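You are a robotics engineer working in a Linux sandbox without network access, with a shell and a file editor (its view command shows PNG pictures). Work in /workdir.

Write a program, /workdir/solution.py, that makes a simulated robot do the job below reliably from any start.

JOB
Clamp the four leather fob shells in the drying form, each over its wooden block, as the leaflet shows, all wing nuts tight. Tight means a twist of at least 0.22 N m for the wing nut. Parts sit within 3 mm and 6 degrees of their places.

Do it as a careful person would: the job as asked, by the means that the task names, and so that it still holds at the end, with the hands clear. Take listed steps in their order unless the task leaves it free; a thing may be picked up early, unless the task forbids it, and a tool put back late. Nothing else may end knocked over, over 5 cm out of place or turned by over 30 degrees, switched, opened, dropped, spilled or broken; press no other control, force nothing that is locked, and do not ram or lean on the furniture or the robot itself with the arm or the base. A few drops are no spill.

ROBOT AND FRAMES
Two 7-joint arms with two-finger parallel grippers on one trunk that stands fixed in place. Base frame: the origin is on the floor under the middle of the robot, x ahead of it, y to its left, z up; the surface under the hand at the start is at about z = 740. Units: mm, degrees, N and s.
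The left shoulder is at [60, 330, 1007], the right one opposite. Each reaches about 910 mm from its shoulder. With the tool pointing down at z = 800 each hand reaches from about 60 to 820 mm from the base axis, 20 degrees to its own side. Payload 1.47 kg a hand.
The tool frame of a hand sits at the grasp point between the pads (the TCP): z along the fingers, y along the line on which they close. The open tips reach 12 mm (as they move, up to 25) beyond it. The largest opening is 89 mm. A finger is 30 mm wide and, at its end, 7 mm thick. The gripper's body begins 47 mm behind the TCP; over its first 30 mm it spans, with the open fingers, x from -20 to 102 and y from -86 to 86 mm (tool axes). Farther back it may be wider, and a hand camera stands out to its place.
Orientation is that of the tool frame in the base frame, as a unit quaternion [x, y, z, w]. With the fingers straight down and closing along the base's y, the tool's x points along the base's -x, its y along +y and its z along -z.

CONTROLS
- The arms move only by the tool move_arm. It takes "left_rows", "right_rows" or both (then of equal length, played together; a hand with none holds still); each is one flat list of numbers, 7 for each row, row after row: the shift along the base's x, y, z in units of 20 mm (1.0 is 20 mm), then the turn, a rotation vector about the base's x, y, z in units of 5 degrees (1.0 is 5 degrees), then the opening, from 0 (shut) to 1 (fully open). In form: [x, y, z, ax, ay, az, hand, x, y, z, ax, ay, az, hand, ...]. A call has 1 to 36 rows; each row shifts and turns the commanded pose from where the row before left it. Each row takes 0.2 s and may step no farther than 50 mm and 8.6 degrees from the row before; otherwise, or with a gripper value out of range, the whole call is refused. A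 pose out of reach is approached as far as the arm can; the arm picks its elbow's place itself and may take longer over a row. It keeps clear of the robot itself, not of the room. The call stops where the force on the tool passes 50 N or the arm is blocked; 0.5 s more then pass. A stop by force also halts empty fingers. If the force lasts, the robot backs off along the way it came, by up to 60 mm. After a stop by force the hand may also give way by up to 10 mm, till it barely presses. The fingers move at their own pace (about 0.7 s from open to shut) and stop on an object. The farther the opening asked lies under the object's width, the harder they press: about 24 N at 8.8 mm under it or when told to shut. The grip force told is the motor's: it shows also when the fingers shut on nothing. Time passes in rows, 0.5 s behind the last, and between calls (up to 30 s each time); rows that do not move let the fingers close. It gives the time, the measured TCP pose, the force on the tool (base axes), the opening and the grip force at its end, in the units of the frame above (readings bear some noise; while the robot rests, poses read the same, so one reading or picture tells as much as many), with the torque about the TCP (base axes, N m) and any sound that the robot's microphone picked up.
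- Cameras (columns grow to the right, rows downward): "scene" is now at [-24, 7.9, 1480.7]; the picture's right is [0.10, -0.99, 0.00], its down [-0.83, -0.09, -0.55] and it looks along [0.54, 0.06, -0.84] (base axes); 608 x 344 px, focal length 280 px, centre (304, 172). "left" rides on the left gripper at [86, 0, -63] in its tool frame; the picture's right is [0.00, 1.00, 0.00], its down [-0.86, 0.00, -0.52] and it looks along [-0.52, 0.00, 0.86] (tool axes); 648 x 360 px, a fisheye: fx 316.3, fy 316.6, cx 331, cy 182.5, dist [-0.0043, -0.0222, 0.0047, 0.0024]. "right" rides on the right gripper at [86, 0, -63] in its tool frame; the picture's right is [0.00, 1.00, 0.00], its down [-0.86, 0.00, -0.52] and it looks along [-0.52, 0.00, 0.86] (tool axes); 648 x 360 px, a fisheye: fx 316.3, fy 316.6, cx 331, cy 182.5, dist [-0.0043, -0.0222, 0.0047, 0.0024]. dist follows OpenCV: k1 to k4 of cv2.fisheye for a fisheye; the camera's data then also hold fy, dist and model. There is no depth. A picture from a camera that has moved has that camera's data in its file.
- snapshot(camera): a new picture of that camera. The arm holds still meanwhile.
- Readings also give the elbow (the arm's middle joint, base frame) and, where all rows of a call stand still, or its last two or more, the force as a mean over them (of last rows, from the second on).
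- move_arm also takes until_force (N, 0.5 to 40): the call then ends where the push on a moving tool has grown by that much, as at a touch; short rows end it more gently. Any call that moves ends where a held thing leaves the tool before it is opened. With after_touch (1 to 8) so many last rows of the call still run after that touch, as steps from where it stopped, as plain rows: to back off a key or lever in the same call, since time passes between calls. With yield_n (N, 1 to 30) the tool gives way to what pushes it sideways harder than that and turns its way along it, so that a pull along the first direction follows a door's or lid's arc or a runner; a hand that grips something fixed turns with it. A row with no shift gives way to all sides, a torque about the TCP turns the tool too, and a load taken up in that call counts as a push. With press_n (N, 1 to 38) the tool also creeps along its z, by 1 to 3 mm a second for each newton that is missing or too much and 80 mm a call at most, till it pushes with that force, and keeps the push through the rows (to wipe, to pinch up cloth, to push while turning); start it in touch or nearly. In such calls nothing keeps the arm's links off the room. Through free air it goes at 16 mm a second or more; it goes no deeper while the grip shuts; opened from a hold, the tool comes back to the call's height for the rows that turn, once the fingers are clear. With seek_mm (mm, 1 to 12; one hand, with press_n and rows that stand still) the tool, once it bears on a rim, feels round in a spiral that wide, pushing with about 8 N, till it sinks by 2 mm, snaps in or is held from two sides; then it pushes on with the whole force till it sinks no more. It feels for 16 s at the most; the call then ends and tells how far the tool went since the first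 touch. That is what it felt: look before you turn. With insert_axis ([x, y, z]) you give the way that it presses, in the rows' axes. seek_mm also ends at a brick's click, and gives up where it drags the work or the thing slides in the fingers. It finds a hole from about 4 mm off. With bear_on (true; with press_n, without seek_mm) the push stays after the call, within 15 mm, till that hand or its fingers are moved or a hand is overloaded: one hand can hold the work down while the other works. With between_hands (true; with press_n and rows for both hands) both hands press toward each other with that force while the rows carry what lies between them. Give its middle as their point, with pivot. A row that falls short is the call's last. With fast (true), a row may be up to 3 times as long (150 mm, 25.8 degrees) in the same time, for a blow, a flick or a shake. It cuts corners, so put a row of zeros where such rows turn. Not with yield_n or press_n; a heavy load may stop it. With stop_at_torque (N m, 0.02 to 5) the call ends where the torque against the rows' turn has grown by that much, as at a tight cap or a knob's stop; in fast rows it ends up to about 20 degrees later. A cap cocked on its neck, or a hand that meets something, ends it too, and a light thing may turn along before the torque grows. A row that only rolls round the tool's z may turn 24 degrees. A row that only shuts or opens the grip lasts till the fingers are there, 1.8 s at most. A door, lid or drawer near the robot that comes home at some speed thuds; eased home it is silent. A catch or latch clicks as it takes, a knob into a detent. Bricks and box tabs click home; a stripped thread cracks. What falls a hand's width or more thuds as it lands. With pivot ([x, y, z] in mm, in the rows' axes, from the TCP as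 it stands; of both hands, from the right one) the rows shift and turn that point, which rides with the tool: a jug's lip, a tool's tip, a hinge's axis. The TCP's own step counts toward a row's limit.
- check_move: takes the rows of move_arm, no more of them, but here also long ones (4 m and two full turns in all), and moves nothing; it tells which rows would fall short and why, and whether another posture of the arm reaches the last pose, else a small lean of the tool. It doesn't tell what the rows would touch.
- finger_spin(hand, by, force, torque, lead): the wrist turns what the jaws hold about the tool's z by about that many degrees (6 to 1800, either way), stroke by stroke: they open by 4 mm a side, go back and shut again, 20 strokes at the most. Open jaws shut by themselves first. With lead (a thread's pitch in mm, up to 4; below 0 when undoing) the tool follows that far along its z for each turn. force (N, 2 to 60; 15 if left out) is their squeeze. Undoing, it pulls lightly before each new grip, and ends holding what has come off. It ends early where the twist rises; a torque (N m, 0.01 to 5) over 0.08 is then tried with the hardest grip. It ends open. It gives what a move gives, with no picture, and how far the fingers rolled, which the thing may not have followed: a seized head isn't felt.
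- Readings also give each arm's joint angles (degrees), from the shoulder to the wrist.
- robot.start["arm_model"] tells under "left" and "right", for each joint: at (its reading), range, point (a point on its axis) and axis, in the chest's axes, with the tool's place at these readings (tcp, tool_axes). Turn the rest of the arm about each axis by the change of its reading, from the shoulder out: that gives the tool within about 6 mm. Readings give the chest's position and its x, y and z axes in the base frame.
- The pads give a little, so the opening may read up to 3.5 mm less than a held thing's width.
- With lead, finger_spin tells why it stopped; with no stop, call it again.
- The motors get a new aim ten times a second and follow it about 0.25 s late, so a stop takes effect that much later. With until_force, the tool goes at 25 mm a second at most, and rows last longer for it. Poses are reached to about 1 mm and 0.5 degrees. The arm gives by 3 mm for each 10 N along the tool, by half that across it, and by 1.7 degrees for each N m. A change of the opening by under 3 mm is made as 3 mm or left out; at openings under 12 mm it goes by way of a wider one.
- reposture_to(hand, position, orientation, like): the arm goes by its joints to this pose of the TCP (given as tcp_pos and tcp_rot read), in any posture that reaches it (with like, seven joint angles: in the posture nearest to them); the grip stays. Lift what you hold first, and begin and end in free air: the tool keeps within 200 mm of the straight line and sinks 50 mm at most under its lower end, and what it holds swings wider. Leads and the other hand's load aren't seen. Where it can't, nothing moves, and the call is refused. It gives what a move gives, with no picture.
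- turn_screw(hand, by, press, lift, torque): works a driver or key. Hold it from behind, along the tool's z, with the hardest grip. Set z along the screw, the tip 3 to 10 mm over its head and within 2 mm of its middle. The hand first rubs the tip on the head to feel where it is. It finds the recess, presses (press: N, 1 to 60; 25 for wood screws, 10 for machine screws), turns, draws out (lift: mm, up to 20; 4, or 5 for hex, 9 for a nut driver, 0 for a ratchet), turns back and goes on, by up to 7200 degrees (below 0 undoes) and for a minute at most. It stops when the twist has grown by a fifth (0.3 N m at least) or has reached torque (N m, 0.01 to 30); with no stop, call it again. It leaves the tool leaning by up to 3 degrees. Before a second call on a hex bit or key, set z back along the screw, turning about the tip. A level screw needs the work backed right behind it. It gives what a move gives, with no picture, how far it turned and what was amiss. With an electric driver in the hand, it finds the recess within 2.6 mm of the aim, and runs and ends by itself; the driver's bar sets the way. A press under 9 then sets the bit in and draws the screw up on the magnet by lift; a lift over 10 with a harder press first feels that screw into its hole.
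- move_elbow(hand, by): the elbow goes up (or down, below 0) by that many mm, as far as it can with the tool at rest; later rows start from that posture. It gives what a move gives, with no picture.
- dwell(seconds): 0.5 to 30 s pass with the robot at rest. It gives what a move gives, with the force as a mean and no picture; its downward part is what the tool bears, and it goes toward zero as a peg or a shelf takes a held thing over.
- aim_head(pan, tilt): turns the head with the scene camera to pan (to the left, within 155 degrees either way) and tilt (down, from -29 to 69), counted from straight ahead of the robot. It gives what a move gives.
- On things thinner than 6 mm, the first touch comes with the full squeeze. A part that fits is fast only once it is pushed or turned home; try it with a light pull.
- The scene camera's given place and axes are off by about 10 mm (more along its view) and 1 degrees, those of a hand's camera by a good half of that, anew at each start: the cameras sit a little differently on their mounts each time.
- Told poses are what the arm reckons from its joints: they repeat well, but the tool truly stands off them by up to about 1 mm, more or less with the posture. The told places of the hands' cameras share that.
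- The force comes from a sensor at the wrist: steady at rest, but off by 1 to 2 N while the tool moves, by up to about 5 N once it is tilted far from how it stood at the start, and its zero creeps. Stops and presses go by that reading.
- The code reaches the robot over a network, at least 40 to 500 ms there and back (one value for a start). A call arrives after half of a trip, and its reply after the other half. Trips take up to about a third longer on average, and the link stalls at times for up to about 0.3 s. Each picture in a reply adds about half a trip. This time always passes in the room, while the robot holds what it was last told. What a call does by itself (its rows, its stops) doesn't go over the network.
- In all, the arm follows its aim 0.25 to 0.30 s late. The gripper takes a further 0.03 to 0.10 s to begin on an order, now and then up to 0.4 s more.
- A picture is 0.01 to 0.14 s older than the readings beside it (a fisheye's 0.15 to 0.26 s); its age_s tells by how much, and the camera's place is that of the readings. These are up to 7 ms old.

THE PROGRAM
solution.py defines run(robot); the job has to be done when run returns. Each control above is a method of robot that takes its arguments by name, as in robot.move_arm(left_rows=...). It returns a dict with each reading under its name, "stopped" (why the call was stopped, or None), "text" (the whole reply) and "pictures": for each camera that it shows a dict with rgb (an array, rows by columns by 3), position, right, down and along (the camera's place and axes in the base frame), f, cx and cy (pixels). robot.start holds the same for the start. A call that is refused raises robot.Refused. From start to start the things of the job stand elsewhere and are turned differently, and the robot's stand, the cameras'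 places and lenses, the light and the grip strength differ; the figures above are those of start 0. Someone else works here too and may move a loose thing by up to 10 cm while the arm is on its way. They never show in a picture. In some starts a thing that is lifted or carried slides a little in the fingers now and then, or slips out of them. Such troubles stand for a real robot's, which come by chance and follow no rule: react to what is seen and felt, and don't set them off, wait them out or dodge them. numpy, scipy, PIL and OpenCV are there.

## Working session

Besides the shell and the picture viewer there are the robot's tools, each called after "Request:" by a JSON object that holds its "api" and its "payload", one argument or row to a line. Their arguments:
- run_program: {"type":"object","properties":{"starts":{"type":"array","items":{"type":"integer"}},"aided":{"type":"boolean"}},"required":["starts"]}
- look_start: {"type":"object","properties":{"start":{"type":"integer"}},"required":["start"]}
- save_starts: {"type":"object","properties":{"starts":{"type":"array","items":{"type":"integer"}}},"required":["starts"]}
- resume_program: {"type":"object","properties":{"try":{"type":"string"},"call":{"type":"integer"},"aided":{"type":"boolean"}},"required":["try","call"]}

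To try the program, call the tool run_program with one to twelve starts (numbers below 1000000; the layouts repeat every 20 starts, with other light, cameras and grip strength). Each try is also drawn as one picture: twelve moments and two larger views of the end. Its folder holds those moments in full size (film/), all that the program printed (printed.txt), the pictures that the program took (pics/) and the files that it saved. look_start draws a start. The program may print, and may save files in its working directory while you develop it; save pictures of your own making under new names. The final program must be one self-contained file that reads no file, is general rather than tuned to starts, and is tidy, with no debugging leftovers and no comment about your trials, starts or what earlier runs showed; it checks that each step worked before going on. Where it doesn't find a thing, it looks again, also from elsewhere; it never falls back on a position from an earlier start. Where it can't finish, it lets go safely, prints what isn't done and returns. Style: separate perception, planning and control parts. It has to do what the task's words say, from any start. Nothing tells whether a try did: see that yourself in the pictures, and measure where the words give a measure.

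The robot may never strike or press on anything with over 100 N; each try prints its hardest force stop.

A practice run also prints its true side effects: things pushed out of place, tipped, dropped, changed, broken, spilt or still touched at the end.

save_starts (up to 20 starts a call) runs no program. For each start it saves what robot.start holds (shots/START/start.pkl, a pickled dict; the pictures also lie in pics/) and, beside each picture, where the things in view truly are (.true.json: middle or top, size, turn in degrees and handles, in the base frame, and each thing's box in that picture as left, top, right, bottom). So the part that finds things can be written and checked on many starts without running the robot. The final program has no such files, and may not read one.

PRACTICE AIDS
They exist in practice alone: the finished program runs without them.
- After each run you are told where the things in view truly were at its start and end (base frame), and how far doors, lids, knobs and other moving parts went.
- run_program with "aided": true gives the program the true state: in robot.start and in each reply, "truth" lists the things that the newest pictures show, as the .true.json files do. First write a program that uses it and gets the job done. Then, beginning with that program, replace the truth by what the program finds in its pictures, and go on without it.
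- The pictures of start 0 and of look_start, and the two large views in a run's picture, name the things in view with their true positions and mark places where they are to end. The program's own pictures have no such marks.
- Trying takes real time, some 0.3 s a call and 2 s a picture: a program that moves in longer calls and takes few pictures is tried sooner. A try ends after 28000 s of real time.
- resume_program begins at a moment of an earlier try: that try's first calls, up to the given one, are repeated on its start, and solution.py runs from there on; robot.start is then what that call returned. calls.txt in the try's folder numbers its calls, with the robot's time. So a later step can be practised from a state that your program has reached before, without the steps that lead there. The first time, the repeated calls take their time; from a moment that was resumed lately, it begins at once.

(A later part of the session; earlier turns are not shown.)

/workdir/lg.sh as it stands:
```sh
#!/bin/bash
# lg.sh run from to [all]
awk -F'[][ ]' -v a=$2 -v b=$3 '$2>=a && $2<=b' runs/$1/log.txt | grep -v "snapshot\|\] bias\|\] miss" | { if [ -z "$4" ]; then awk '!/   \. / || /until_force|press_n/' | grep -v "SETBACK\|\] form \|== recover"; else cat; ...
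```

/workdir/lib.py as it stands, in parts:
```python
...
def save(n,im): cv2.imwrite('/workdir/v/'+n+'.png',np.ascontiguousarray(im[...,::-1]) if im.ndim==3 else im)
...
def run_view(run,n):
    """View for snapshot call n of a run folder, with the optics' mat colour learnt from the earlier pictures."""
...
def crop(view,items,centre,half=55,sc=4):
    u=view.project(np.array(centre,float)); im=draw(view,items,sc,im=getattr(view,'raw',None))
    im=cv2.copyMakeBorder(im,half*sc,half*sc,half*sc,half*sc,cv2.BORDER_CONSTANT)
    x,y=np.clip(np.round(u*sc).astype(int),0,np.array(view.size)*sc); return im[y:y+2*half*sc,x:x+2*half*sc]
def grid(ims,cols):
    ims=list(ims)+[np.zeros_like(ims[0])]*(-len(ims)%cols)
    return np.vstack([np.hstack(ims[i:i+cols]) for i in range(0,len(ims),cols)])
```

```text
truly, at the end (base frame, mm): drying form base middle [522.0, 77.0, 762.0], turned -92.0 degrees; oval leather shell middle [557.0, 121.0, 765.0], turned 87.0 degrees; square leather shell middle [490.0, 123.0, 765.0], turned -92.0 degrees; square leather shell middle [554.0, 30.0, 765.0], turned -93.0 degrees; oval leather shell middle [487.0, 34.0, 765.0], turned -92.0 degrees; clamp frame middle [522.0, 77.0, 778.0], turned -92.0 degrees; brass washer middle [570.0, 183.0, 771.0], turned 51.0 degrees; brass washer middle [473.0, -30.0, 771.0], turned 101.0 degrees; brass washer middle [480.0, 186.0, 771.0], turned -99.0 degrees; brass washer middle [563.0, -32.0, 771.0], turned -168.0 degrees; wing nut middle [480.0, 186.0, 791.0], turned -124.0 degrees; wing nut middle [570.0, 183.0, 791.0], turned 87.0 degrees; wing nut middle [563.0, -33.0, 791.0], turned 149.0 degrees; wing nut middle [473.0, -30.0, 791.0], turned -92.0 degrees; fob shell board middle [430.0, 370.0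, 743.0], turned -90.0 degrees; wing nut board middle [430.0, -230.0, 748.0], turned -90.0 degrees
[69] Trying again, as the test let the part fall.
[106] Trying again, as the test let the part fall.
[200] Trying again, as the square block slipped out of the fingers.
[290] Trying again, as the test let the part fall.
[325] Trying again, as the test let the part fall.
[487] Trying again, as the test let the part fall.
[505] Trying again, as the washer slipped out of the fingers.
[551] Trying again, as the test let the part fall.
[595] Trying again, as the test let the part fall.
[633] Trying again, as the test let the part fall.
[713] Trying again, as the test let the part fall.
[735] Trying again, as the test let the part fall.
[792] Trying again, as the test let the part fall.
[842] Trying again, as the test let the part fall.
[1049] Trying again, as the wing nut slipped out of the fingers.
[1150] Trying again, as the test let the part fall.
[1678] Trying again, as the fingers closed to 4 mm, not 37 mm.
[1702] Trying again, as the test let the part fall.
[1733] Trying again, as the test let the part fall.
[1767] Trying again, as the wing nut slipped out of the fingers.
[1804] The shells are clamped and all wing nuts are tight.
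[1806] Not done: 4 of 4 wing nuts not tightened.

start 2017: the program ran to its end; ended at 2893 s after 1499 calls; force stops 0; side effects: none; picture: runs/025_start2017/film.png
truly, at the start (base frame, mm): drying form base middle [533.0, 81.0, 762.0], turned -89.0 degrees; oval form block middle [393.0, 310.0, 753.0], turned 84.0 degrees; square form block middle [292.0, 239.0, 751.0], turned -44.0 degrees; square form block middle [466.0, 310.0, 753.0], turned -88.0 degrees; oval form block middle [272.0, 321.0, 752.0], turned 154.0 degrees; oval leather shell middle [466.0, 425.0, 755.0], turned 90.0 degrees; square leather shell middle [539.0, 425.0, 755.0], turned -90.0 degrees; square leather shell middle [393.0, 425.0, 755.0], turned -90.0 degrees; oval leather shell middle [285.0, 456.0, 755.0], turned 176.0 degrees; clamp frame middle [327.0, 59.0, 759.0], turned -94.0 degrees; brass washer middle [334.0, -190.0, 756.0], turned 90.0 degrees; brass washer middle [398.0, -190.0, 756.0], turned 90.0 degrees; brass washer middle [462.0, -190.0, 756.0], turned 90.0 degrees; brass washer middle [526.0, -190.0, 756.0], turned 90.0 degrees; wing nut middle [450.0, -429.0, 748.0], turned 170.0 degrees; wing nut middle [398.0, -260.0, 757.0], turned 82.0 degrees
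truly, at the end (base frame, mm): drying form base middle [532.0, 81.0, 762.0], turned -89.0 degrees; oval leather shell middle [500.0, 35.0, 765.0], turned -88.0 degrees; square leather shell middle [566.0, 37.0, 765.0], turned -89.0 degrees; square leather shell middle [498.0, 125.0, 765.0], turned -89.0 degrees; oval leather shell middle [565.0, 126.0, 765.0], turned 90.0 degrees; clamp frame middle [532.0, 80.0, 778.0], turned -89.0 degrees; brass washer middle [576.0, 190.0, 771.0], turned 110.0 degrees; brass washer middle [490.0, -28.0, 771.0], turned 40.0 degrees; brass washer middle [485.0, 188.0, 771.0], turned 166.0 degrees; brass washer middle [580.0, -26.0, 771.0], turned -89.0 degrees; wing nut middle [490.0, -28.0, 791.0], turned 61.0 degrees; wing nut middle [575.0, 190.0, 791.0], turned 151.0 degrees; wing nut middle [485.0, 188.0, 791.0], turned 89.0 degrees; wing nut middle [580.0, -26.0, 791.0], turned -89.0 degrees; fob shell board middle [430.0, 370.0, 743.0], turned -90.0 degrees; wing nut board middle [430.0, -230.0, 748.0], turned -90.0 degrees
[69] Trying again, as the test let the part fall.
[108] Trying again, as the test let the part fall.
[161] Trying again, as the oval block slipped out of the fingers.
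[293] Trying again, as the test let the part fall.
[345] Trying again, as the oval shell slipped out of the fingers.
[383] Trying again, as the test let the part fall.
[461] Trying again, as the test let the part fall.
[505] Trying again, as the test let the part fall.
[561] Trying again, as the test let the part fall.
[597] Trying again, as the test let the part fall.
[665] Trying again, as the test let the part fall.
[713] Trying again, as the test let the part fall.
[824] Trying again, as the test let the part fall.
[860] Trying again, as the test let the part fall.
[885] Trying again, as the fingers closed to 17 mm, not 22 mm.
[959] Trying again, as the test let the part fall.
[1004] Trying again, as the wing nut slipped out of the fingers.
[1040] Trying again, as the test let the part fall.
[1441] Trying again, as the test let the part fall.
[1460] Trying again, as the test let the part fall.
[1497] The shells are clamped and all wing nuts are tight.
[1499] Not done: 4 of 4 wing nuts not tightened.

start 2018: the program ran to its end; ended at 2267 s after 1130 calls; force stops 0; side effects: none; picture: runs/025_start2018/film.png
truly, at the start (base frame, mm): drying form base middle [536.0, -4.0, 762.0], turned -88.0 degrees; oval form block middle [432.0, 185.0, 750.0], turned -156.0 degrees; square form block middle [326.0, 164.0, 747.0], turned 10.0 degrees; square form block middle [466.0, 260.0, 753.0], turned -88.0 degrees; oval form block middle [663.0, 361.0, 747.0], turned -2.0 degrees; oval leather shell middle [466.0, 375.0, 755.0], turned 90.0 degrees; square leather shell middle [593.0, 268.0, 753.0], turned 91.0 degrees; square leather shell middle [393.0, 375.0, 755.0], turned -90.0 degrees; oval leather shell middle [271.0, 337.0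, 753.0], turned 15.0 degrees; clamp frame middle [353.0, -8.0, 759.0], turned -86.0 degrees; brass washer middle [332.0, -256.0, 756.0], turned 97.0 degrees; brass washer middle [395.0, -249.0, 756.0], turned 97.0 degrees; brass washer middle [459.0, -241.0, 756.0], turned 97.0 degrees; brass washer middle [522.0, -234.0, 756.0], turned 97.0 degrees; wing nut middle [577.0, -383.0, 748.0], turned -161.0 degrees; wing nut middle [403.0, -318.0, 757.0], turned 89.0 degrees
truly, at the end (base frame, mm): drying form base middle [535.0, -4.0, 762.0], turned -88.0 degrees; oval leather shell middle [568.0, 43.0, 765.0], turned 92.0 degrees; square leather shell middle [500.0, 39.0, 765.0], turned 92.0 degrees; square leather shell middle [571.0, -48.0, 765.0], turned 93.0 degrees; oval leather shell middle [504.0, -51.0, 765.0], turned -88.0 degrees; clamp frame middle [536.0, -4.0, 778.0], turned -88.0 degrees; brass washer middle [576.0, 105.0, 771.0], turned -67.0 degrees; brass washer middle [494.0, -113.0, 771.0], turned 178.0 degrees; brass washer middle [486.0, 102.0, 771.0], turned 108.0 degrees; brass washer middle [584.0, -110.0, 771.0], turned 101.0 degrees; wing nut middle [494.0, -113.0, 791.0], turned 123.0 degrees; wing nut middle [584.0, -110.0, 791.0], turned 123.0 degrees; wing nut middle [576.0, 106.0, 791.0], turned -88.0 degrees; wing nut middle [486.0, 102.0, 791.0], turned 92.0 degrees; wing nut board middle [432.0, -286.0, 748.0], turned -83.0 degrees; fob shell board middle [435.0, 319.0, 743.0], turned -90.0 degrees
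[77] Trying again, as the test let the part fall.
[117] Trying again, as the test let the part fall.
[250] Trying again, as the test let the part fall.
[312] Trying again, as the test let the part fall.
[478] Trying again, as the test let the part fall.
[517] Trying again, as the test let the part fall.
[554] Trying again, as the test let the part fall.
[592] Trying again, as the test let the part fall.
[669] Trying again, as the test let the part fall.
[696] Trying again, as the test let the part fall.
[864] Trying again, as the test let the part fall.
[887] Trying again, as the test let the part fall.
[943] Trying again, as the test let the part fall.
[979] Trying again, as the test let the part fall.
[1058] Trying again, as the test let the part fall.
[1104] Trying again, as the test let the part fall.
[1128] The shells are clamped and all wing nuts are tight.
[1130] Not done: 4 of 4 wing nuts not tightened.
```

```bash
cd /workdir; grep -n "force" runs/025_start2010/log.txt | grep -v "until_force\|press_n" | head; ./lg.sh 025_start2010 728 790 all | cut -c1-260
```

```text
[728 1419] held [-0.5 0.2 0.1 1. -0. 0.2] q0.85 d0.80 v0.82 [ 649.2 -461.4 775.5] 
[729 1423] . move_arm r 13 [ 668.1 -241.9 841.5] tw -17.9 ln 0.6 gap 38.1 F [-0.7, 0.1, -0.3] 
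[730 1426] . move_arm r 12 [681.7 -63. 826.5] tw 35.3 ln 0.6 gap 38.1 F [-0.7, 0.2, 0.0] 
[730 1426] INJECT drop nut [681.6 -64.1 793.1] tilt 1 local [ 6.3 84.6 37.5]
[731 1427] . move_arm r 1 [682.7 -62.8 826.4] tw 35.3 ln 0.6 gap 48.7 F [-0.7, 0.3, 0.4] 
[732 1429] . move_arm r 5 [682. -63.1 870.9] tw 35.3 ln 0.6 gap 48.7 F [-0.5, 0.3, 0.1] 
[732 1429] PRINT Trying again, as the test let the part fall.
[732 1429] == recover nut [-108. -45.]
[733 1430] . move_arm r 1 [682.1 -63.2 870.9] tw 35.4 ln 0.6 gap 59.6 F [-0.4, 0.3, -0.1] 
[734 1432] . move_arm r 5 [682. -63.2 916.4] tw 35.3 ln 0.6 gap 59.6 F [-0.9, 0.5, 0.1] 
[735 1433] . move_arm r 3 [599.9 -54.6 921.9] tw 31.7 ln 14.8 gap 88.8 F [-0.6, 0.8, 0.2] 
[736 1433] form True [-0.2 0.5 0.3 0. ] [596.7 -60.3 755.9] yaw -87.9 tilt 0.0 q0.94 v0.84
[736 1433] == survey [681.5 -64.2 915.9]
[737 1437] . move_arm r 13 [679. -61.9 907.2] tw -53.6 ln 18.4 gap 88.8 F [-0.9, 0.5, 0.3] 
[738 1437] spot nut [684. -82. 747.] t96 m0.83; nut [725. -63. 755.] t117 m0.54
[738 1437] spot nut [686. -82. 754.] t91 m0.74; nut [709. -74. 779.] t89 m0.53
[738 1437] == examine nut [-108. -45.]
[738 1437] grasp right [683.7 -81.6 763.9] tw -150 ln 0 cr 239.6 w 38.2/54 cost 328.3 det 1
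[739 1444] . move_arm r 12 [611.4 -64.7 818.1] tw -123.6 ln 0.5 gap 88.8 F [-0.9, 0.5, 0.2] 
[741 1446] . move_arm r 7 [685.4 -74.6 817.2] tw -120.1 ln 0.1 gap 88.8 F [-0.6, 0.3, 0.2] 
[742 1446] identify nut c[683.8 -81.6 747.2] yaw 142.0 tilt 96.3 q0.90 d0.80 v0.62 -> nut c[684. -81.9 750.5] yaw 135.8 tilt 77.1 q0.80 d0.80 v0.74 
[742 1446] grasp right [684.5 -82.3 764.9] tw -156 ln 0 cr 236.3 w 35.6/52 cost 326.1 det 1
[742 1446] == take
[743 1456] . move_arm r 8 [685. -81.3 801.6] tw -155.8 ln 0.1 gap 51.5 F [-0.8, 0.3, 0.2] 
[744 1458] . move_arm r 13 {'until_force': 5} [685.2 -80.9 790.9] tw -155.8 ln 0.1 gap 51.5 F [-0.7, 0.3, 1.3] TOUCH
[744 1458] SETBACK in take something is under the fingers
[744 1458] PRINT Trying again, as something is under the fingers.
[744 1458] == recover nut [-108. -45.]
[745 1459] . move_arm r 1 [685.1 -80.9 790.8] tw -155.8 ln 0.1 gap 62.7 F [-0.8, 0.2, 0.3] 
[746 1461] . move_arm r 5 [685. -81.2 836. ] tw -155.8 ln 0.1 gap 62.7 F [-0.7, 0.7, 0.0] 
[747 1464] . move_arm r 9 [598.7 -65.1 922.8] tw -100.3 ln 15.1 gap 88.8 F [-0.7, 0.3, 0.3] 
[748 1464] form True [ 0. -1.3 -0.3 0.1] [596.7 -61.6 755.6] yaw -87.9 tilt 0.0 q0.90 v0.84
[748 1464] == survey [684.2 -82.4 835.5]
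[749 1466] . move_arm r 7 [682. -79. 907.9] tw -51.9 ln 17.8 gap 88.8 F [-0.8, 0.5, 0.2] 
[750 1466] spot nut [684. -82. 750.] t83 m0.81; nut [719. -54. 750.] t93 m0.78
[750 1466] spot nut [686. -82. 753.] t101 m0.76; nut [708. -74. 774.] t100 m0.51; nut [585. -58. 771.] t131 m0.48; nut [ 684. -104. 782.] t89 m0.47
[750 1466] == examine nut [-108. -45.]
[750 1466] grasp right [688. -78.9 785.3] tw -52 ln 25 cr 239.9 DRAG [ 5.2 19.3 0. ]
[751 1472] . move_arm r 6 [ 642.3 -142.3 820.1] tw -47.9 ln 0.1 gap 88.8 F [-0.9, 0.4, 0.2] 
[753 1475] . move_arm r 7 [679.5 -78.4 819.5] tw -52.2 ln 0.0 gap 88.8 F [-0.9, 0.2, 0.2] 
[754 1475] identify nut c[683.9 -81.8 749.7] yaw 142.9 tilt 83.1 q0.88 d0.80 v0.61 -> nut c[684.4 -81.4 749.8] yaw 136.5 tilt 78.6 q0.82 d0.80 v0.73 
[754 1475] grasp right [684.8 -81.8 764.1] tw -155 ln 0 cr 239.4 w 35.2/51 cost 354.7 det 1
[754 1475] == take
[755 1484] . move_arm r 8 [682.4 -79.6 814.9] tw -115.6 ln 0.2 gap 51.5 F [-1.1, 0.1, 0.3] 
[756 1486] . move_arm r 8 [684.2 -80.5 803.9] tw -155.4 ln 0.3 gap 51.5 F [-1.0, 0.4, 0.3] 
[757 1489] . move_arm r 14 {'until_force': 5} [684.9 -80.6 790.9] tw -155.3 ln 0.2 gap 52.1 F [-1.2, 0.1, 1.2] TOUCH
[757 1489] SETBACK in take something is under the fingers
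[757 1489] PRINT Trying again, as something is under the fingers.
[757 1489] == recover nut [-108. -45.]
[758 1490] . move_arm r 1 [684.9 -80.6 790.8] tw -155.3 ln 0.3 gap 62.7 F [-1.1, 0.2, 0.5] 
[759 1492] . move_arm r 5 [684.5 -80.7 835.6] tw -155.3 ln 0.3 gap 62.7 F [-0.8, 0.2, 0.1] 
[760 1494] . move_arm r 9 [599. -65.9 923.4] tw -99.3 ln 15.5 gap 88.8 F [-1.0, 0.4, 0.2] 
[761 1494] form True [ 0.6 0. -0.1 0. ] [597.3 -61.6 755.5] yaw -87.9 tilt 0.0 q0.90 v0.85
[761 1494] == survey [684.1 -81.4 835.3]
[762 1497] . move_arm r 7 [682. -79.6 907.3] tw -52.1 ln 18.0 gap 88.8 F [-1.1, 0.2, 0.4] 
[763 1497] spot nut [719. -54. 751.] t92 m0.81; nut [684. -82. 753.] t82 m0.81
[763 1497] spot nut [686. -82. 752.] t99 m0.79; nut [709. -74. 776.] t97 m0.54
[763 1497] == examine nut [-108. -45.]
[763 1497] grasp right [688.8 -79.1 788.4] tw -52 ln 25 cr 228.5 DRAG [10. 17.3 0. ]
[764 1502] . move_arm r 6 [ 641.6 -141.9 823.4] tw -47.7 ln 0.2 gap 88.8 F [-1.0, 0.1, 0.3] 
[766 1505] . move_arm r 7 [680.3 -78.3 823.5] tw -52.1 ln 0.4 gap 88.8 F [-1.0, 0.1, 0.2] 
[767 1505] identify nut c[684.4 -81.8 752.8] yaw 142.8 tilt 82.3 q0.88 d0.80 v0.59 -> nut c[684.4 -81.9 750. ] yaw 135.7 tilt 76.3 q0.82 d0.80 v0.92 
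[767 1505] grasp right [668.7 -78.9 787.3] tw -82 ln 0 cr 240.2 DRAG [11.6 43.5 0. ]
[767 1505] == drag
[768 1514] . move_arm r 7 [669.6 -77.7 802.7] tw -82.4 ln 0.0 gap 0.0 F [-0.8, 0.4, 0.4] 
[769 1516] . move_arm r 5 {'until_force': 3} [669.6 -77.7 792.8] tw -82.7 ln 0.1 gap 0.0 F [-0.7, 0.1, 0.7] TOUCH
[770 1521] . move_arm r 19 {'press_n': 4} [680.8 -35.2 786.1] tw -85.8 ln 0.1 gap 0.0 F [-1.4, 0.3, 0.3] 
[771 1522] . move_arm r 4 [680.5 -34.6 815.5] tw -85.9 ln 0.1 gap 0.0 F [-0.8, 0.4, 0.1] 
[771 1522] == examine nut [-108. -45.]
[771 1522] grasp right [689.9 -45.7 764.4] tw -159 ln 0 cr 240.2 w 35.5/52 cost 323.3 det 1
[772 1526] . move_arm r 11 [620.8 -30.7 820. ] tw -132.3 ln 15.1 gap 88.8 F [-0.8, 0.3, 0.5] 
[774 1528] . move_arm r 3 [694.3 -50.1 819.5] tw -128.0 ln 14.9 gap 88.8 F [-0.9, 0.2, 0.3] 
[775 1528] identify nut c[696.1 -38.4 750. ] yaw 135.7 tilt 76.3 q0.82 d0.80 v0.92 -> nut c[717.7 -53.3 747.7] yaw -101.8 tilt 90.3 q0.75 d0.80 v1.00 
[775 1528] == survey [597.3 -61.6 755.5]
[776 1538] . move_arm r 14 [647.4 -49.4 890.5] tw -36.7 ln 0.6 gap 88.8 F [-0.6, 0.3, 0.2] 
[777 1541] . move_arm r 14 [596.1 -49.3 967.3] tw 62.3 ln 18.0 gap 88.8 F [-0.7, 0.3, 0.4] 
[778 1542] . move_elbo r 0 {'hand': 'right', 'by': 150} [596.6 -49.3 967.4] tw 62.3 ln 17.6 gap 88.8 F [-0.8, 0.4, 0.3] 
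[779 1542] spot nut [679. -88. 753.] t85 m0.62
[779 1542] spot nut [ 551. -174. 773.] t117 m0.62; nut [641. 57. 772.] t116 m0.58; nut [691. -73. 771.] t135 m0.53; nut [669. -67. 777.] t169 m0.51; nut [541. 46. 778.] t88 m0.50
[779 1542] == examine nut [-108. -45.]
[779 1542] grasp right [674.2 -80.2 768.7] tw 102 ln 0 cr 233.7 w 38.1/54 cost 294.8 det 1
[780 1547] . move_arm r 6 [ 621.4 -134.6 823.1] tw 105.3 ln 0.2 gap 88.8 F [-0.9, 0.3, 0.5] 
[782 1549] . move_arm r 3 [683.3 -91.2 823.8] tw 103.5 ln 0.2 gap 88.8 F [-0.4, 0.1, 0.4] 
[783 1549] identify nut c[679.4 -87.7 753.2] yaw 34.5 tilt 84.7 q0.70 d0.80 v0.56 -> nut c[685.4 -81.5 749.9] yaw 136.4 tilt 77.7 q0.83 d0.80 v0.79 
[783 1549] grasp right [685.8 -81.9 764.5] tw -155 ln 0 cr 240.8 w 35.5/51 cost 382.7 det 1
[783 1549] == take
[784 1559] . move_arm r 13 [684. -88.2 827.4] tw 17.1 ln 0.1 gap 52.1 F [-0.6, 0.2, 0.1] 
[785 1562] . move_arm r 13 [686. -84.3 827. ] tw -84.5 ln 0.1 gap 52.1 F [-0.7, 0.2, 0.3] 
[786 1565] . move_arm r 12 [686.1 -81.7 800.3] tw -155.0 ln 0.3 gap 52.1 F [-0.8, 0.3, 0.3] 
[787 1566] . move_elbo r 0 {'hand': 'right', 'by': 150} [686.2 -81.7 800.3] tw -155.0 ln 0.3 gap 52.1 F [-0.8, 0.3, 0.2] 
[788 1568] . move_arm r 12 {'until_force': 5} [686.3 -81.7 790.6] tw -155.0 ln 0.3 gap 52.1 F [-1.5, 0.5, 1.3] TOUCH
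[788 1568] SETBACK in take something is under the fingers
[788 1568] PRINT Trying again, as something is under the fingers.
[788 1568] == recover nut [-108. -45.]
[789 1570] . move_arm r 1 [686.3 -81.7 790.5] tw -155.5 ln 0.2 gap 62.7 F [-0.7, 0.4, 0.7] 
[790 1571] . move_arm r 5 [686.4 -81.7 835.3] tw -155.5 ln 0.3 gap 62.7 F [-1.0, 0.3, 0.4] 
```

```bash
cd /workdir && cat lg.sh; grep -n "stopped\|blocked\|50 N\|passed" runs/025_start2010/log.txt | cut -c1-330 | head; grep -c . runs/025_start2010/log.txt; cat > t92.py <<'EOF'
from lib import *
# t92.py run "[(n,(x,y,z)),...]" [half]
run=sys.argv[1]; ims=[]; half=int(sys.argv[3]) if len(sys.argv)>3 else 110
for n,c in eval(sys.argv[2]):
    v=run_view(run,n); im=crop(v,[],c,half=half,sc=2).copy(); cv2.putText(im,f"{run[-4:]} {n}",(2,14),0,0.5,(255,255,0),1); ims.append(im)
save('a',grid(ims,4))
EOF
python3 t92.py 025_start2010 "[(n,(690,-75,750)) for n in (738,740,742,750,775,783)]"
```

```text
#!/bin/bash
# lg.sh run from to [all]
awk -F'[][ ]' -v a=$2 -v b=$3 '$2>=a && $2<=b' runs/$1/log.txt | grep -v "snapshot\|\] bias\|\] miss" | { if [ -z "$4" ]; then awk '!/   \. / || /until_force|press_n/' | grep -v "SETBACK\|\] form \|== recover"; else cat; fi; } | sed -E 's/ T \[.*sw -?[0-9]+//; s/stopped in row ([0-9]+) \((left|right) hand\): the force on the tool changed.*/TOUCH/; s/ real [0-9]+//; s/ +/ /g; s/wing nut/nut/g' | cut -c1-${W:-200}
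22:[17 43]    . move_arm r 8 {'until_force': 4} [ 381.1 -121.8  774. ] tw 59.8 ln 0.1 gap 0.0 F [-0.2, 0.5, 0.4] T [-0.03, -0.05, 0.0] q [  9   7  23 147  -6  27 -56] el [ 139 -296 1292] sw 15 stopped in row 8 (right hand): the force on the tool changed by as much as was asked; the commanded pose now l
62:[43 108]    . move_arm l 8 {'until_force': 4} [390.6  79.8 775.4] tw 60.1 ln 0.3 gap 6.7 F [0.2, 0.6, 0.4] T [-0.09, 0.03, 0.0] q [ 40  11  -3 141   1  28  59] el [ 143  264 1285] sw -3 stopped in row 7 (left hand): the force on the tool passed its limit at 50 N (the readings are from after the 
150:[90 199]    . move_arm l 6 {'until_force': 2.5} [566.4 -95.8 791.5] tw -48.5 ln 0.7 gap 33.6 F [-0.1, 0.0, -0.1] T [0.01, -0.02, 0.0] q [ 36  49   6  74  -5  57 -46] el [ 265  176 1159] sw 13 stopped in row 5 (left hand): the force on the tool changed by as much as was asked; the commanded pose now li
189:[113 241]    . move_arm r 6 {'until_force': 2.5} [ 632.3 -103.   786.1] tw 70.5 ln 0.9 gap 32.5 F [0.0, 0.4, 0.9] T [-0.03, -0.04, 0.0] q [  8  41  17  91 -14  49 -62] el [ 286 -283 1195] sw 39 stopped in row 6 (right hand): the force on the tool changed by as much as was asked; the commanded pose now l
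235:[138 288]    . move_arm l 6 {'until_force': 3} [445.4 519.7 767.2] tw 82.7 ln 57.6 gap 56.0 F [-0.3, -0.7, -0.5] T [0.17, -0.01, -0.08] q [-16  32  15 124 -66  74 156] el [ 252  373 1230] sw 46 stopped in row 6 (left hand): the force on the tool changed by as much as was asked; the commanded pose now li
255:[151 315]    . move_arm l 6 {'until_force': 3} [733.3 327.9 766. ] tw 0.2 ln 0.5 gap 14.0 F [0.4, 0.0, 0.4] T [-0.01, 0.0, -0.01] q [ 0 55  0 68  0 58  0] el [ 329  329 1134] sw 0 stopped in row 6 (left hand): the force on the tool changed by as much as was asked; the commanded pose now li
271:[160 330]    . move_arm l 16 {'until_force': 5} [732.9 332.9 764.6] tw 90.0 ln 7.5 gap 69.2 F [0.1, 0.4, 0.9] T [-0.04, 0.07, -0.01] q [ 11  50 -15  81  16  43  81] el [ 314  295 1158] sw -36 stopped in row 16 (left hand): the force on the tool changed by as much as was asked; the commanded pose now l
279:[166 343]    . move_arm l 6 {'until_force': 3} [685.9 238.6 765.4] tw 60.4 ln 59.9 gap 55.7 F [1.5, 0.1, -0.8] T [0.13, -0.03, 0.1] q [ 25  47  -2  97 -80  57 137] el [ 287  224 1168] sw 12 stopped in row 6 (left hand): the force on the tool changed by as much as was asked; the commanded pose now li
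308:[185 373]    . move_arm l 6 {'until_force': 2.5} [631.6 -22.8 785.4] tw -56.9 ln 0.4 gap 33.6 F [-0.4, 0.3, 0.6] T [-0.05, -0.03, -0.01] q [ 17  54  23  70 -21  60 -46] el [ 308  232 1139] sw 47 stopped in row 6 (left hand): the force on the tool changed by as much as was asked; the commanded pose now li
350:[208 407]    . move_arm l 6 {'until_force': 2.5} [563.2 -15.  784.5] tw -53.1 ln 0.3 gap 32.5 F [-0.5, 0.2, 0.8] T [0.0, -0.02, -0.01] q [ 14  42  26  92 -23  51 -40] el [ 281  253 1191] sw 62 stopped in row 6 (left hand): the force on the tool changed by as much as was asked; the commanded pose now li
1899
```

View /workdir/v/a.png

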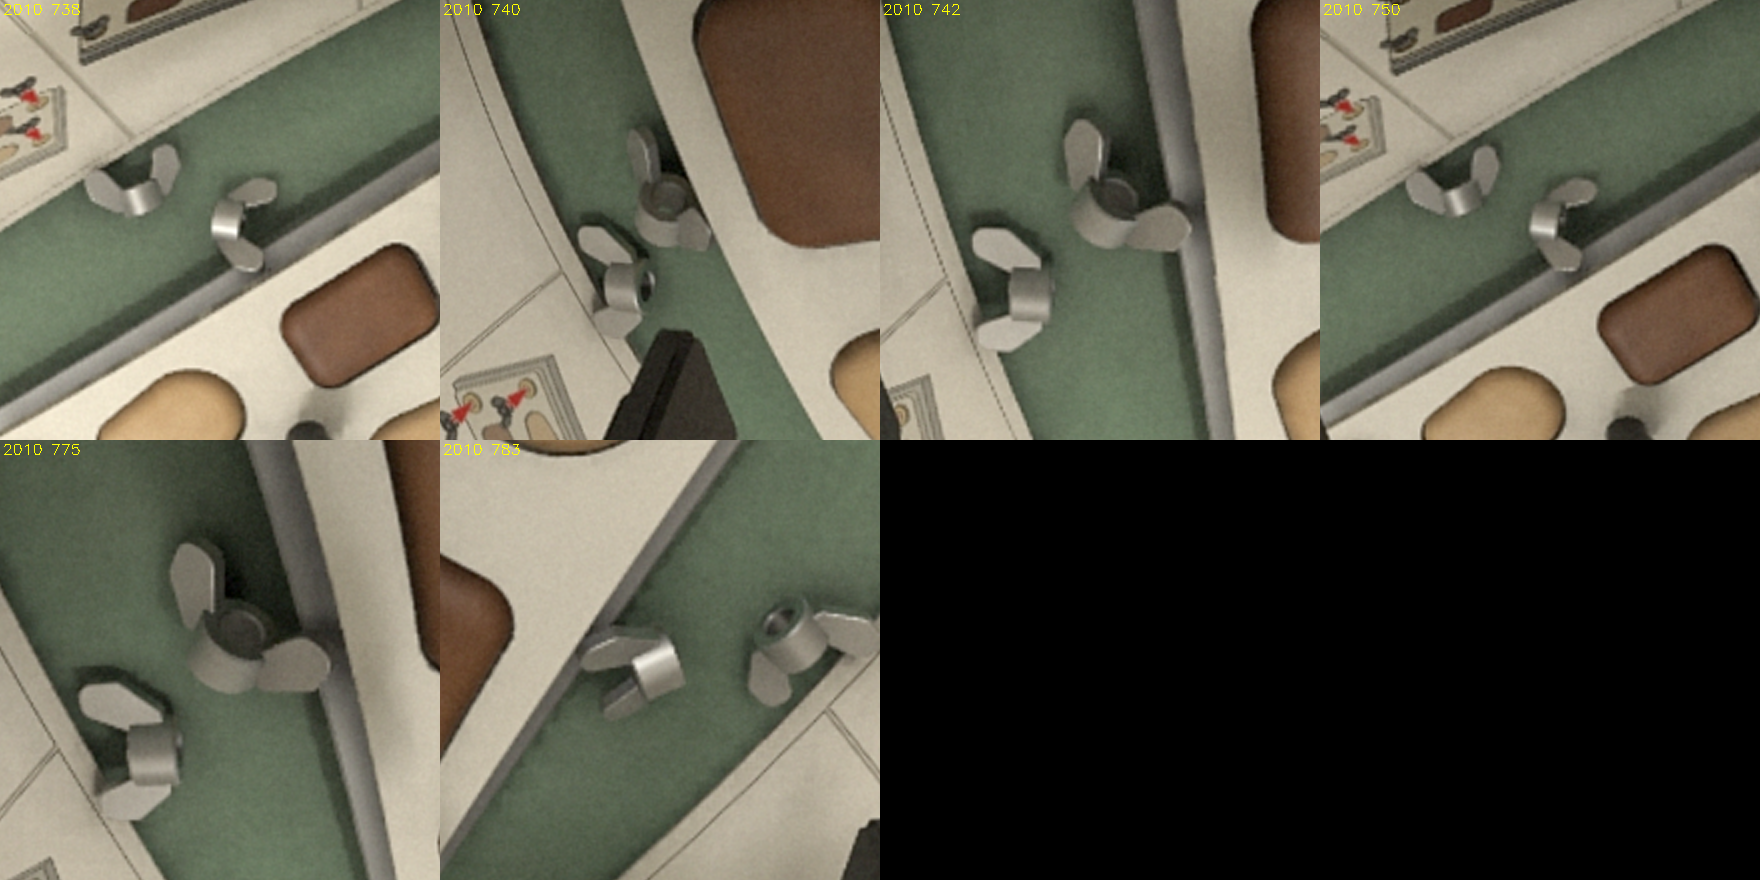

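```bash
cd /workdir && sed -n 50,72p runs/025_start2010/log.txt | cut -c1-420; echo; grep -h "until_force': 4}" runs/02[345]_*/log.txt | sed -E 's/.*(gap [0-9.]+).*/\1/' | sort | uniq -c; grep -h -B1 "until_force': 4}" runs/02[345]_*/log.txt | grep -v until_force | grep move_ | sed -E 's/.*move_(arm|elbo) +(.) ([0-9]+).*(gap [0-9.]+).*/\3 \4/' | sort | uniq -c | sort -k4 -n | tail -30
```

```text
[34 84]    . move_arm l 10  [381.4 -24.7 872.2] tw -99.5 ln 10.2 gap 88.8 F [-0.3, 0.0, 0.0] T [-0.01, -0.04, 0.01] q [  33   10   11  121   10   52 -110] el [ 141  265 1286] sw 7 
[35 84]    . snapshot left
[36 90]    . move_arm l 11  [405.4  14.6 867.1] tw -27.9 ln 5.3 gap 88.8 F [0.1, -0.2, 0.2] T [0.03, 0.01, 0.0] q [ 39  10   4 121  -4  54 -24] el [ 137  262 1286] sw 4 
[37 90]    . snapshot left
[38 96]    . move_arm l 13  [361.9 -96.  868.5] tw 72.9 ln 25.0 gap 88.8 F [0.6, 0.3, -0.1] T [-0.03, 0.08, 0.0] q [ 62  15   1 118 -34  48 105] el [ 119  218 1277] sw 9 
[39 96]    . snapshot left
[40 101]    . move_arm l 8  [389.1  -4.5 870.6] tw 108.2 ln 4.9 gap 88.8 F [0.3, -0.1, 0.0] T [0.02, 0.05, 0.01] q [ 50   8  -3 124  -5  50 113] el [ 122  260 1289] sw -1 
[40 101] miss [-0.5  0.5  0.8  0.  -0.1  0.2]
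[41 101]    . snapshot left
[41 101] calibrate frame c[386.7 -20.8 758.6] yaw 88.6 tilt 0.0 q0.93 d1.00 v1.00 [4.38, -3.06, 2.21, 0.15, 0.04, -0.02] 
[42 106]    . move_arm l 9  [389.   80.9 788.1] tw 60.1 ln 0.2 gap 0.0 F [-0.2, 0.2, 0.2] T [-0.03, -0.03, 0.01] q [ 40   8  -3 141   0  31  60] el [ 134  271 1289] sw -2 
[42 106] miss [ 0.6 -0.5 -0.7 -0.2 -0.  -0.1]
[43 108]    . move_arm l 8 {'until_force': 4} [390.6  79.8 775.4] tw 60.1 ln 0.3 gap 6.7 F [0.2, 0.6, 0.4] T [-0.09, 0.03, 0.0] q [ 40  11  -3 141   1  28  59] el [ 143  264 1285] sw -3 stopped in row 7 (left hand): the force on the tool passed its limit at 50 N (the readings are from after the 
[44 109]    . move_arm l 2 {'press_n': 4} [390.6  79.9 774.6] tw 60.1 ln 0.2 gap 0.0 F [-1.5, 1.6, 5.7] T [0.0, 0.04, 0.02] q [ 40  11  -3 141   1  28  59] el [ 143  264 1285] sw -3 
[45 110]    . move_arm l 3  [391.1  80.1 792.8] tw 60.0 ln 0.2 gap 0.0 F [0.0, 0.1, -0.2] T [-0.02, 0.01, 0.0] q [ 40   8  -3 140   1  32  59] el [ 132  273 1290] sw -2 
[45 110] miss [-0.5 -0.2  1.8  0.   0.   0. ]
[45 110] touch 750.7823235499683
[45 110] calibrate frame c[386.7 -20.8 759.8] yaw 88.4 tilt 0.0 q0.93 d1.00 v1.00 [4.48, -2.67, 1.17, 0.14, 0.0, 0.17] 
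[46 113]    . move_arm l 10  [601.6 -58.3 920.3] tw 58.5 ln 14.9 gap 88.8 F [0.2, 0.4, 0.0] T [-0.06, 0.03, -0.01] q [ 44  36  -6  77 -11  60  67] el [ 219  186 1213] sw -6 
[47 113]    . snapshot left
[47 113] form True [1.4 0.7 1.4 0.4] [598.1 -59.7 755.7] yaw -87.7 tilt 0.0 q0.94 v0.99
[47 113] == survey [532.   87.7 755.7]
[48 117]    . move_arm l 10  [531.9  98.8 966.6] tw 115.9 ln 18.1 gap 88.8 F [0.2, -0.2, 0.0] T [0.02, 0.03, 0.01] q [ 49  19 -19  93 -10  78 123] el [ 167  234 1267] sw -22 

     74 gap 0.0
      1 gap 6.7
      1 10 gap 0.0
      1 13 gap 0.0
      8 0 gap 0.0
     15 9 gap 0.0
     34 11 gap 0.0
```

```bash
cd /workdir && sed -n 62p runs/025_start2010/log.txt; sed -n 40,47p runs/025_start2010/calls.txt | cut -c1-900; grep -h "until_force': 4}" runs/025_*/log.txt | cut -c1-170; grep -h "\] touch" runs/025_*/log.txt | tr '\n' ' '; grep -l "passed its limit" runs/*/log.txt; grep -h "passed its limit" runs/02*/log.txt | cut -c1-200
```

```text
[43 108]    . move_arm l 8 {'until_force': 4} [390.6  79.8 775.4] tw 60.1 ln 0.3 gap 6.7 F [0.2, 0.6, 0.4] T [-0.09, 0.03, 0.0] q [ 40  11  -3 141   1  28  59] el [ 143  264 1285] sw -3 stopped in row 7 (left hand): the force on the tool passed its limit at 50 N (the readings are from after the 
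40 100.8 s move_arm
41 101.0 s snapshot
42 105.6 s move_arm
43 107.7 s move_arm
44 109.1 s move_arm
45 110.4 s move_arm
46 113.3 s move_arm
47 113.5 s snapshot
[17 39]    . move_arm r 8 {'until_force': 4} [290.7  14.  773.8] tw 60.1 ln 0.2 gap 0.0 F [0.0, 0.1, 0.2] T [0.0, -0.01, -0.01] q [ 52  11   4 141  -2  28 -58] el [ 123 -
[43 105]    . move_arm l 8 {'until_force': 4} [291.7  13.3 774.5] tw 60.0 ln 0.4 gap 0.0 F [0.1, -0.4, 0.9] T [0.05, 0.04, 0.02] q [ 54   8   0 145   0  28  60] el [ 114 
[19 43]    . move_arm r 8 {'until_force': 4} [392.2 -40.7 766.5] tw 59.7 ln 0.3 gap 0.0 F [0.0, 0.2, 0.0] T [-0.03, -0.01, 0.0] q [ 33  16   8 135  -4  29 -57] el [ 165 -
[30 72]    . move_arm r 8 {'until_force': 4} [345.3  96.3 774.1] tw 60.0 ln 0.3 gap 0.0 F [0.4, 0.3, 0.6] T [-0.01, 0.02, 0.0] q [ 60  25  -4 118   2  37 -62] el [ 149 -1
[56 138]    . move_arm l 8 {'until_force': 4} [345.6  95.8 774. ] tw 60.2 ln 0.0 gap 0.0 F [-0.2, 0.1, -0.6] T [-0.02, -0.01, 0.0] q [ 32   4   7 150  -1  26  61] el [ 11
[19 44]    . move_arm r 8 {'until_force': 4} [403.7 -46.1 774.7] tw 60.3 ln 0.2 gap 0.0 F [0.3, 0.1, 0.6] T [-0.01, 0.04, 0.01] q [ 23  16  16 134  -9  31 -54] el [ 173 -
[44 106]    . move_arm l 8 {'until_force': 4} [406.4 -46.4 774.2] tw 60.3 ln 0.0 gap 0.0 F [0.3, 0.6, -0.2] T [-0.08, 0.04, 0.0] q [ 31  26  17 119 -12  37  69] el [ 200 
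[17 43]    . move_arm r 8 {'until_force': 4} [ 381.1 -121.8  774. ] tw 59.8 ln 0.1 gap 0.0 F [-0.2, 0.5, 0.4] T [-0.03, -0.05, 0.0] q [  9   7  23 147  -6  27 -56] el [ 1
[43 108]    . move_arm l 8 {'until_force': 4} [390.6  79.8 775.4] tw 60.1 ln 0.3 gap 6.7 F [0.2, 0.6, 0.4] T [-0.09, 0.03, 0.0] q [ 40  11  -3 141   1  28  59] el [ 143  
[18 46]    . move_arm r 8 {'until_force': 4} [301.5 -16.7 774.3] tw 60.3 ln 0.0 gap 0.0 F [0.1, -0.1, 0.2] T [0.0, 0.02, 0.01] q [ 21  10  30 144 -10  28 -53] el [ 138 -2
[46 116]    . move_arm l 8 {'until_force': 4} [301.9 -16.5 774. ] tw 60.1 ln 0.2 gap 0.0 F [-0.1, -0.3, 0.6] T [-0.01, 0.01, 0.0] q [ 29  14  25 138 -11  30  68] el [ 149
[18 40]    . move_arm r 8 {'until_force': 4} [344.   21.4 774.7] tw 59.9 ln 0.1 gap 0.0 F [-0.1, -0.2, 0.7] T [0.01, 0.0, 0.01] q [ 38  16  13 133  -7  31 -55] el [ 158 -
[43 98]    . move_arm l 8 {'until_force': 4} [345.7  21.8 774.3] tw 59.9 ln 0.1 gap 0.0 F [-0.3, 0.0, 0.9] T [0.0, -0.03, -0.01] q [ 54  12  -7 139   3  29  58] el [ 129 
[18 46]    . move_arm r 8 {'until_force': 4} [295.4   2.2 774.3] tw 60.2 ln 0.2 gap 0.0 F [0.2, 0.1, 0.8] T [-0.03, 0.04, 0.01] q [ 29  11  25 142 -10  28 -53] el [ 138 -
[46 119]    . move_arm l 8 {'until_force': 4} [297.    2.  774.5] tw 60.1 ln 0.1 gap 0.0 F [-0.4, 0.8, 1.3] T [-0.05, -0.03, 0.01] q [ 31  10  22 142  -8  28  66] el [ 13
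[21 46]    . move_arm r 8 {'until_force': 4} [423.5  -8.1 774.2] tw 60.2 ln 0.2 gap 0.0 F [-0.2, -0.2, 0.9] T [0.02, -0.02, -0.01] q [ 25  22  17 125 -11  35 -52] el [ 19
[46 107]    . move_arm l 8 {'until_force': 4} [423.4 139.8 774.8] tw 59.9 ln 0.2 gap 0.0 F [0.1, 0.3, 0.3] T [-0.06, 0.02, 0.0] q [ 28  10  -1 142   0  28  60] el [ 151  
[17 42]    . move_arm r 8 {'until_force': 4} [364.4  51.8 774.3] tw 60.1 ln 0.3 gap 0.0 F [0.2, -0.1, 0.4] T [0.0, 0.04, 0.01] q [ 29  23  22 124 -14  35 -50] el [ 189 -2
[42 105]    . move_arm l 8 {'until_force': 4} [365.6  52.1 774.5] tw 59.8 ln 0.1 gap 0.0 F [-0.3, 0.3, 0.4] T [-0.01, -0.02, 0.01] q [ 45  11  -2 141   1  29  59] el [ 13
[20 44]    . move_arm r 8 {'until_force': 4} [334.1 -18.8 773.8] tw 60.2 ln 0.2 gap 0.0 F [0.0, -0.4, 1.4] T [-0.04, 0.08, 0.0] q [ 24  12  23 140  -9  29 -53] el [ 150 -
[47 109]    . move_arm l 8 {'until_force': 4} [334.2 -18.6 774.3] tw 60.0 ln 0.1 gap 0.0 F [-0.3, -0.1, 1.4] T [0.07, 0.0, 0.02] q [ 16  19  35 134 -20  33  75] el [ 181 
[18 41]    . move_arm r 8 {'until_force': 4} [321.1 -41.3 774.3] tw 60.2 ln 0.0 gap 0.0 F [-0.3, -0.3, 0.6] T [0.01, 0.02, -0.02] q [ 15   9  32 146 -10  27 -53] el [ 138
[45 110]    . move_arm l 7 {'until_force': 4} [322.  -42.7 774.8] tw 59.9 ln 0.2 gap 0.0 F [0.2, -0.4, 0.1] T [0.08, 0.05, 0.0] q [ 29  18  25 131 -14  33  70] el [ 170  
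[17 42]    . move_arm r 8 {'until_force': 4} [347.3  92.7 774.2] tw 60.3 ln 0.2 gap 0.0 F [-0.1, 0.1, 0.2] T [-0.01, -0.01, 0.01] q [ 36  26  20 118 -14  38 -50] el [ 190
[43 107]    . move_arm l 8 {'until_force': 4} [346.4  92.8 765.8] tw 60.0 ln 0.6 gap 0.0 F [0.0, -0.1, 0.1] T [0.01, -0.01, 0.0] q [ 34   6   5 149   0  25  60] el [ 127 
[54 136]    . move_arm l 8 {'until_force': 4} [302.2  40.9 773.4] tw 59.8 ln 0.2 gap 0.0 F [-0.2, 0.1, 0.7] T [0.01, -0.03, 0.01] q [ 42   6   8 148  -2  26  61] el [ 116
[19 41] touch 749.0568362643992 [45 107] touch 750.8862697209385 [32 74] touch 749.346264744195 [58 140] touch 749.8261373613884 [21 46] touch 749.8912020073623 [46 108] touch 750.2559181921677 [19 46] touch 749.2290816991108 [45 110] touch 750.7823235499683 [20 49] touch 749.9044232438779 [48 119] touch 750.0749272469924 [20 42] touch 749.9594204587505 [45 100] touch 750.2092420504215 [20 49] touch 749.0862091673043 [48 122] touch 750.7949787161846 [23 48] touch 749.2544984923226 [48 110] touch 750.4363884624835 [19 44] touch 749.5679608213654 [44 107] touch 750.7011331127189 [22 46] touch 749.0324063829854 [49 112] touch 750.6837129212798 [20 44] touch 749.6526170714344 [47 113] touch 750.7370706188977 [19 44] touch 749.4517174304357 [56 139] touch 749.2667043006967 runs/015_start114/log.txt
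runs/021_start149/log.txt
runs/024_start2016/log.txt
runs/025_start2010/log.txt
[472 748]    . move_arm r 2  [447.8 -25.5 764.3] tw -114.5 ln 23.6 gap 52.8 F [-3.2, -0.8, 2.6] T [-0.02, 0.11, -0.05] q [ 36  34  10 104 -24  62 135] el [ 223 -201 1220] sw 27 stopped in row 2 (right
[472 748] SETBACK in follow the right arm was stopped in row 2 (right hand): the force on the tool passed its limit at 78 N (the readings are from after the stop); the commanded pose is now the measur
[472 748] PRINT Trying again, as the right arm was stopped in row 2 (right hand): the force on the tool passed its limit at 78 N (the readings are from after the stop); the commanded pose is now the m
[512 816]    . move_arm l 2  [452.  -27.1 763.7] tw 117.6 ln 1.5 gap 44.2 F [0.4, 0.3, 4.0] T [-0.04, 0.02, -0.01] q [ 48  29  -5 114   2  38 117] el [ 191  194 1237] sw -10 stopped in row 2 (left han
[512 816] SETBACK in follow the left arm was stopped in row 2 (left hand): the force on the tool passed its limit at 130 N (the readings are from after the stop); the commanded pose is now the measure
[512 816] PRINT Trying again, as the left arm was stopped in row 2 (left hand): the force on the tool passed its limit at 130 N (the readings are from after the stop); the commanded pose is now the me
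[581 945]    . move_arm l 2  [469.8 -24.8 778.4] tw -60.1 ln 26.3 gap 41.3 F [-3.6, -0.1, 1.9] T [0.04, -0.03, -0.02] q [  22   27   14  120   38   30 -100] el [ 221  252 1245] sw 13 stopped in row 2 
[581 945] SETBACK in follow the left arm was stopped in row 2 (left hand): the force on the tool passed its limit at 50 N (the readings are from after the stop); the commanded pose is now the measured
[581 945] PRINT Trying again, as the left arm was stopped in row 2 (left hand): the force on the tool passed its limit at 50 N (the readings are from after the stop); the commanded pose is now the mea
[619 1005]    . move_arm l 13  [472.2 -31.7 792.9] tw 26.1 ln 1.6 gap 40.0 F [0.0, -0.3, 2.4] T [0.06, -0.01, -0.02] q [ 44  28  -4 110   5  41  22] el [ 193  205 1242] sw -8 stopped in row 13 (left h
[619 1005] SETBACK in follow the left arm was stopped in row 13 (left hand): the force on the tool passed its limit at 50 N (the readings are from after the stop); the commanded pose is now the measur
[619 1005] PRINT Trying again, as the left arm was stopped in row 13 (left hand): the force on the tool passed its limit at 50 N (the readings are from after the stop); the commanded pose is now the m
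[631 1025]    . move_arm l 2  [469.  -36.2 779.3] tw -55.3 ln 16.0 gap 50.9 F [-5.0, -2.2, -1.8] T [-0.01, 0.04, -0.08] q [ 46  36   0  98 -15  57 -42] el [ 208  174 1213] sw 3 stopped in row 2 (left 
[631 1025] SETBACK in follow the left arm was stopped in row 2 (left hand): the force on the tool passed its limit at 50 N (the readings are from after the stop); the commanded pose is now the measure
[631 1025] PRINT Trying again, as the left arm was stopped in row 2 (left hand): the force on the tool passed its limit at 50 N (the readings are from after the stop); the commanded pose is now the me
[641 1104]    . move_arm r 9  [546.6  71.4 809.7] tw 65.5 ln 25.0 gap 0.0 F [1.9, 1.1, 0.8] T [-0.17, 0.11, 0.09] q [  4  44  36  96   0  40 -75] el [ 290 -284 1190] sw 76 stopped in row 9 (right hand
[642 1106] SETBACK in follow the right arm was stopped in row 9 (right hand): the force on the tool passed its limit at 50 N (the readings are from after the stop); the commanded pose is now the measu
[642 1106] PRINT Trying again, as the right arm was stopped in row 9 (right hand): the force on the tool passed its limit at 50 N (the readings are from after the stop); the commanded pose is now the 
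[43 108]    . move_arm l 8 {'until_force': 4} [390.6  79.8 775.4] tw 60.1 ln 0.3 gap 6.7 F [0.2, 0.6, 0.4] T [-0.09, 0.03, 0.0] q [ 40  11  -3 141   1  28  59] el [ 143  264 1285] sw -3 stopped in row
```

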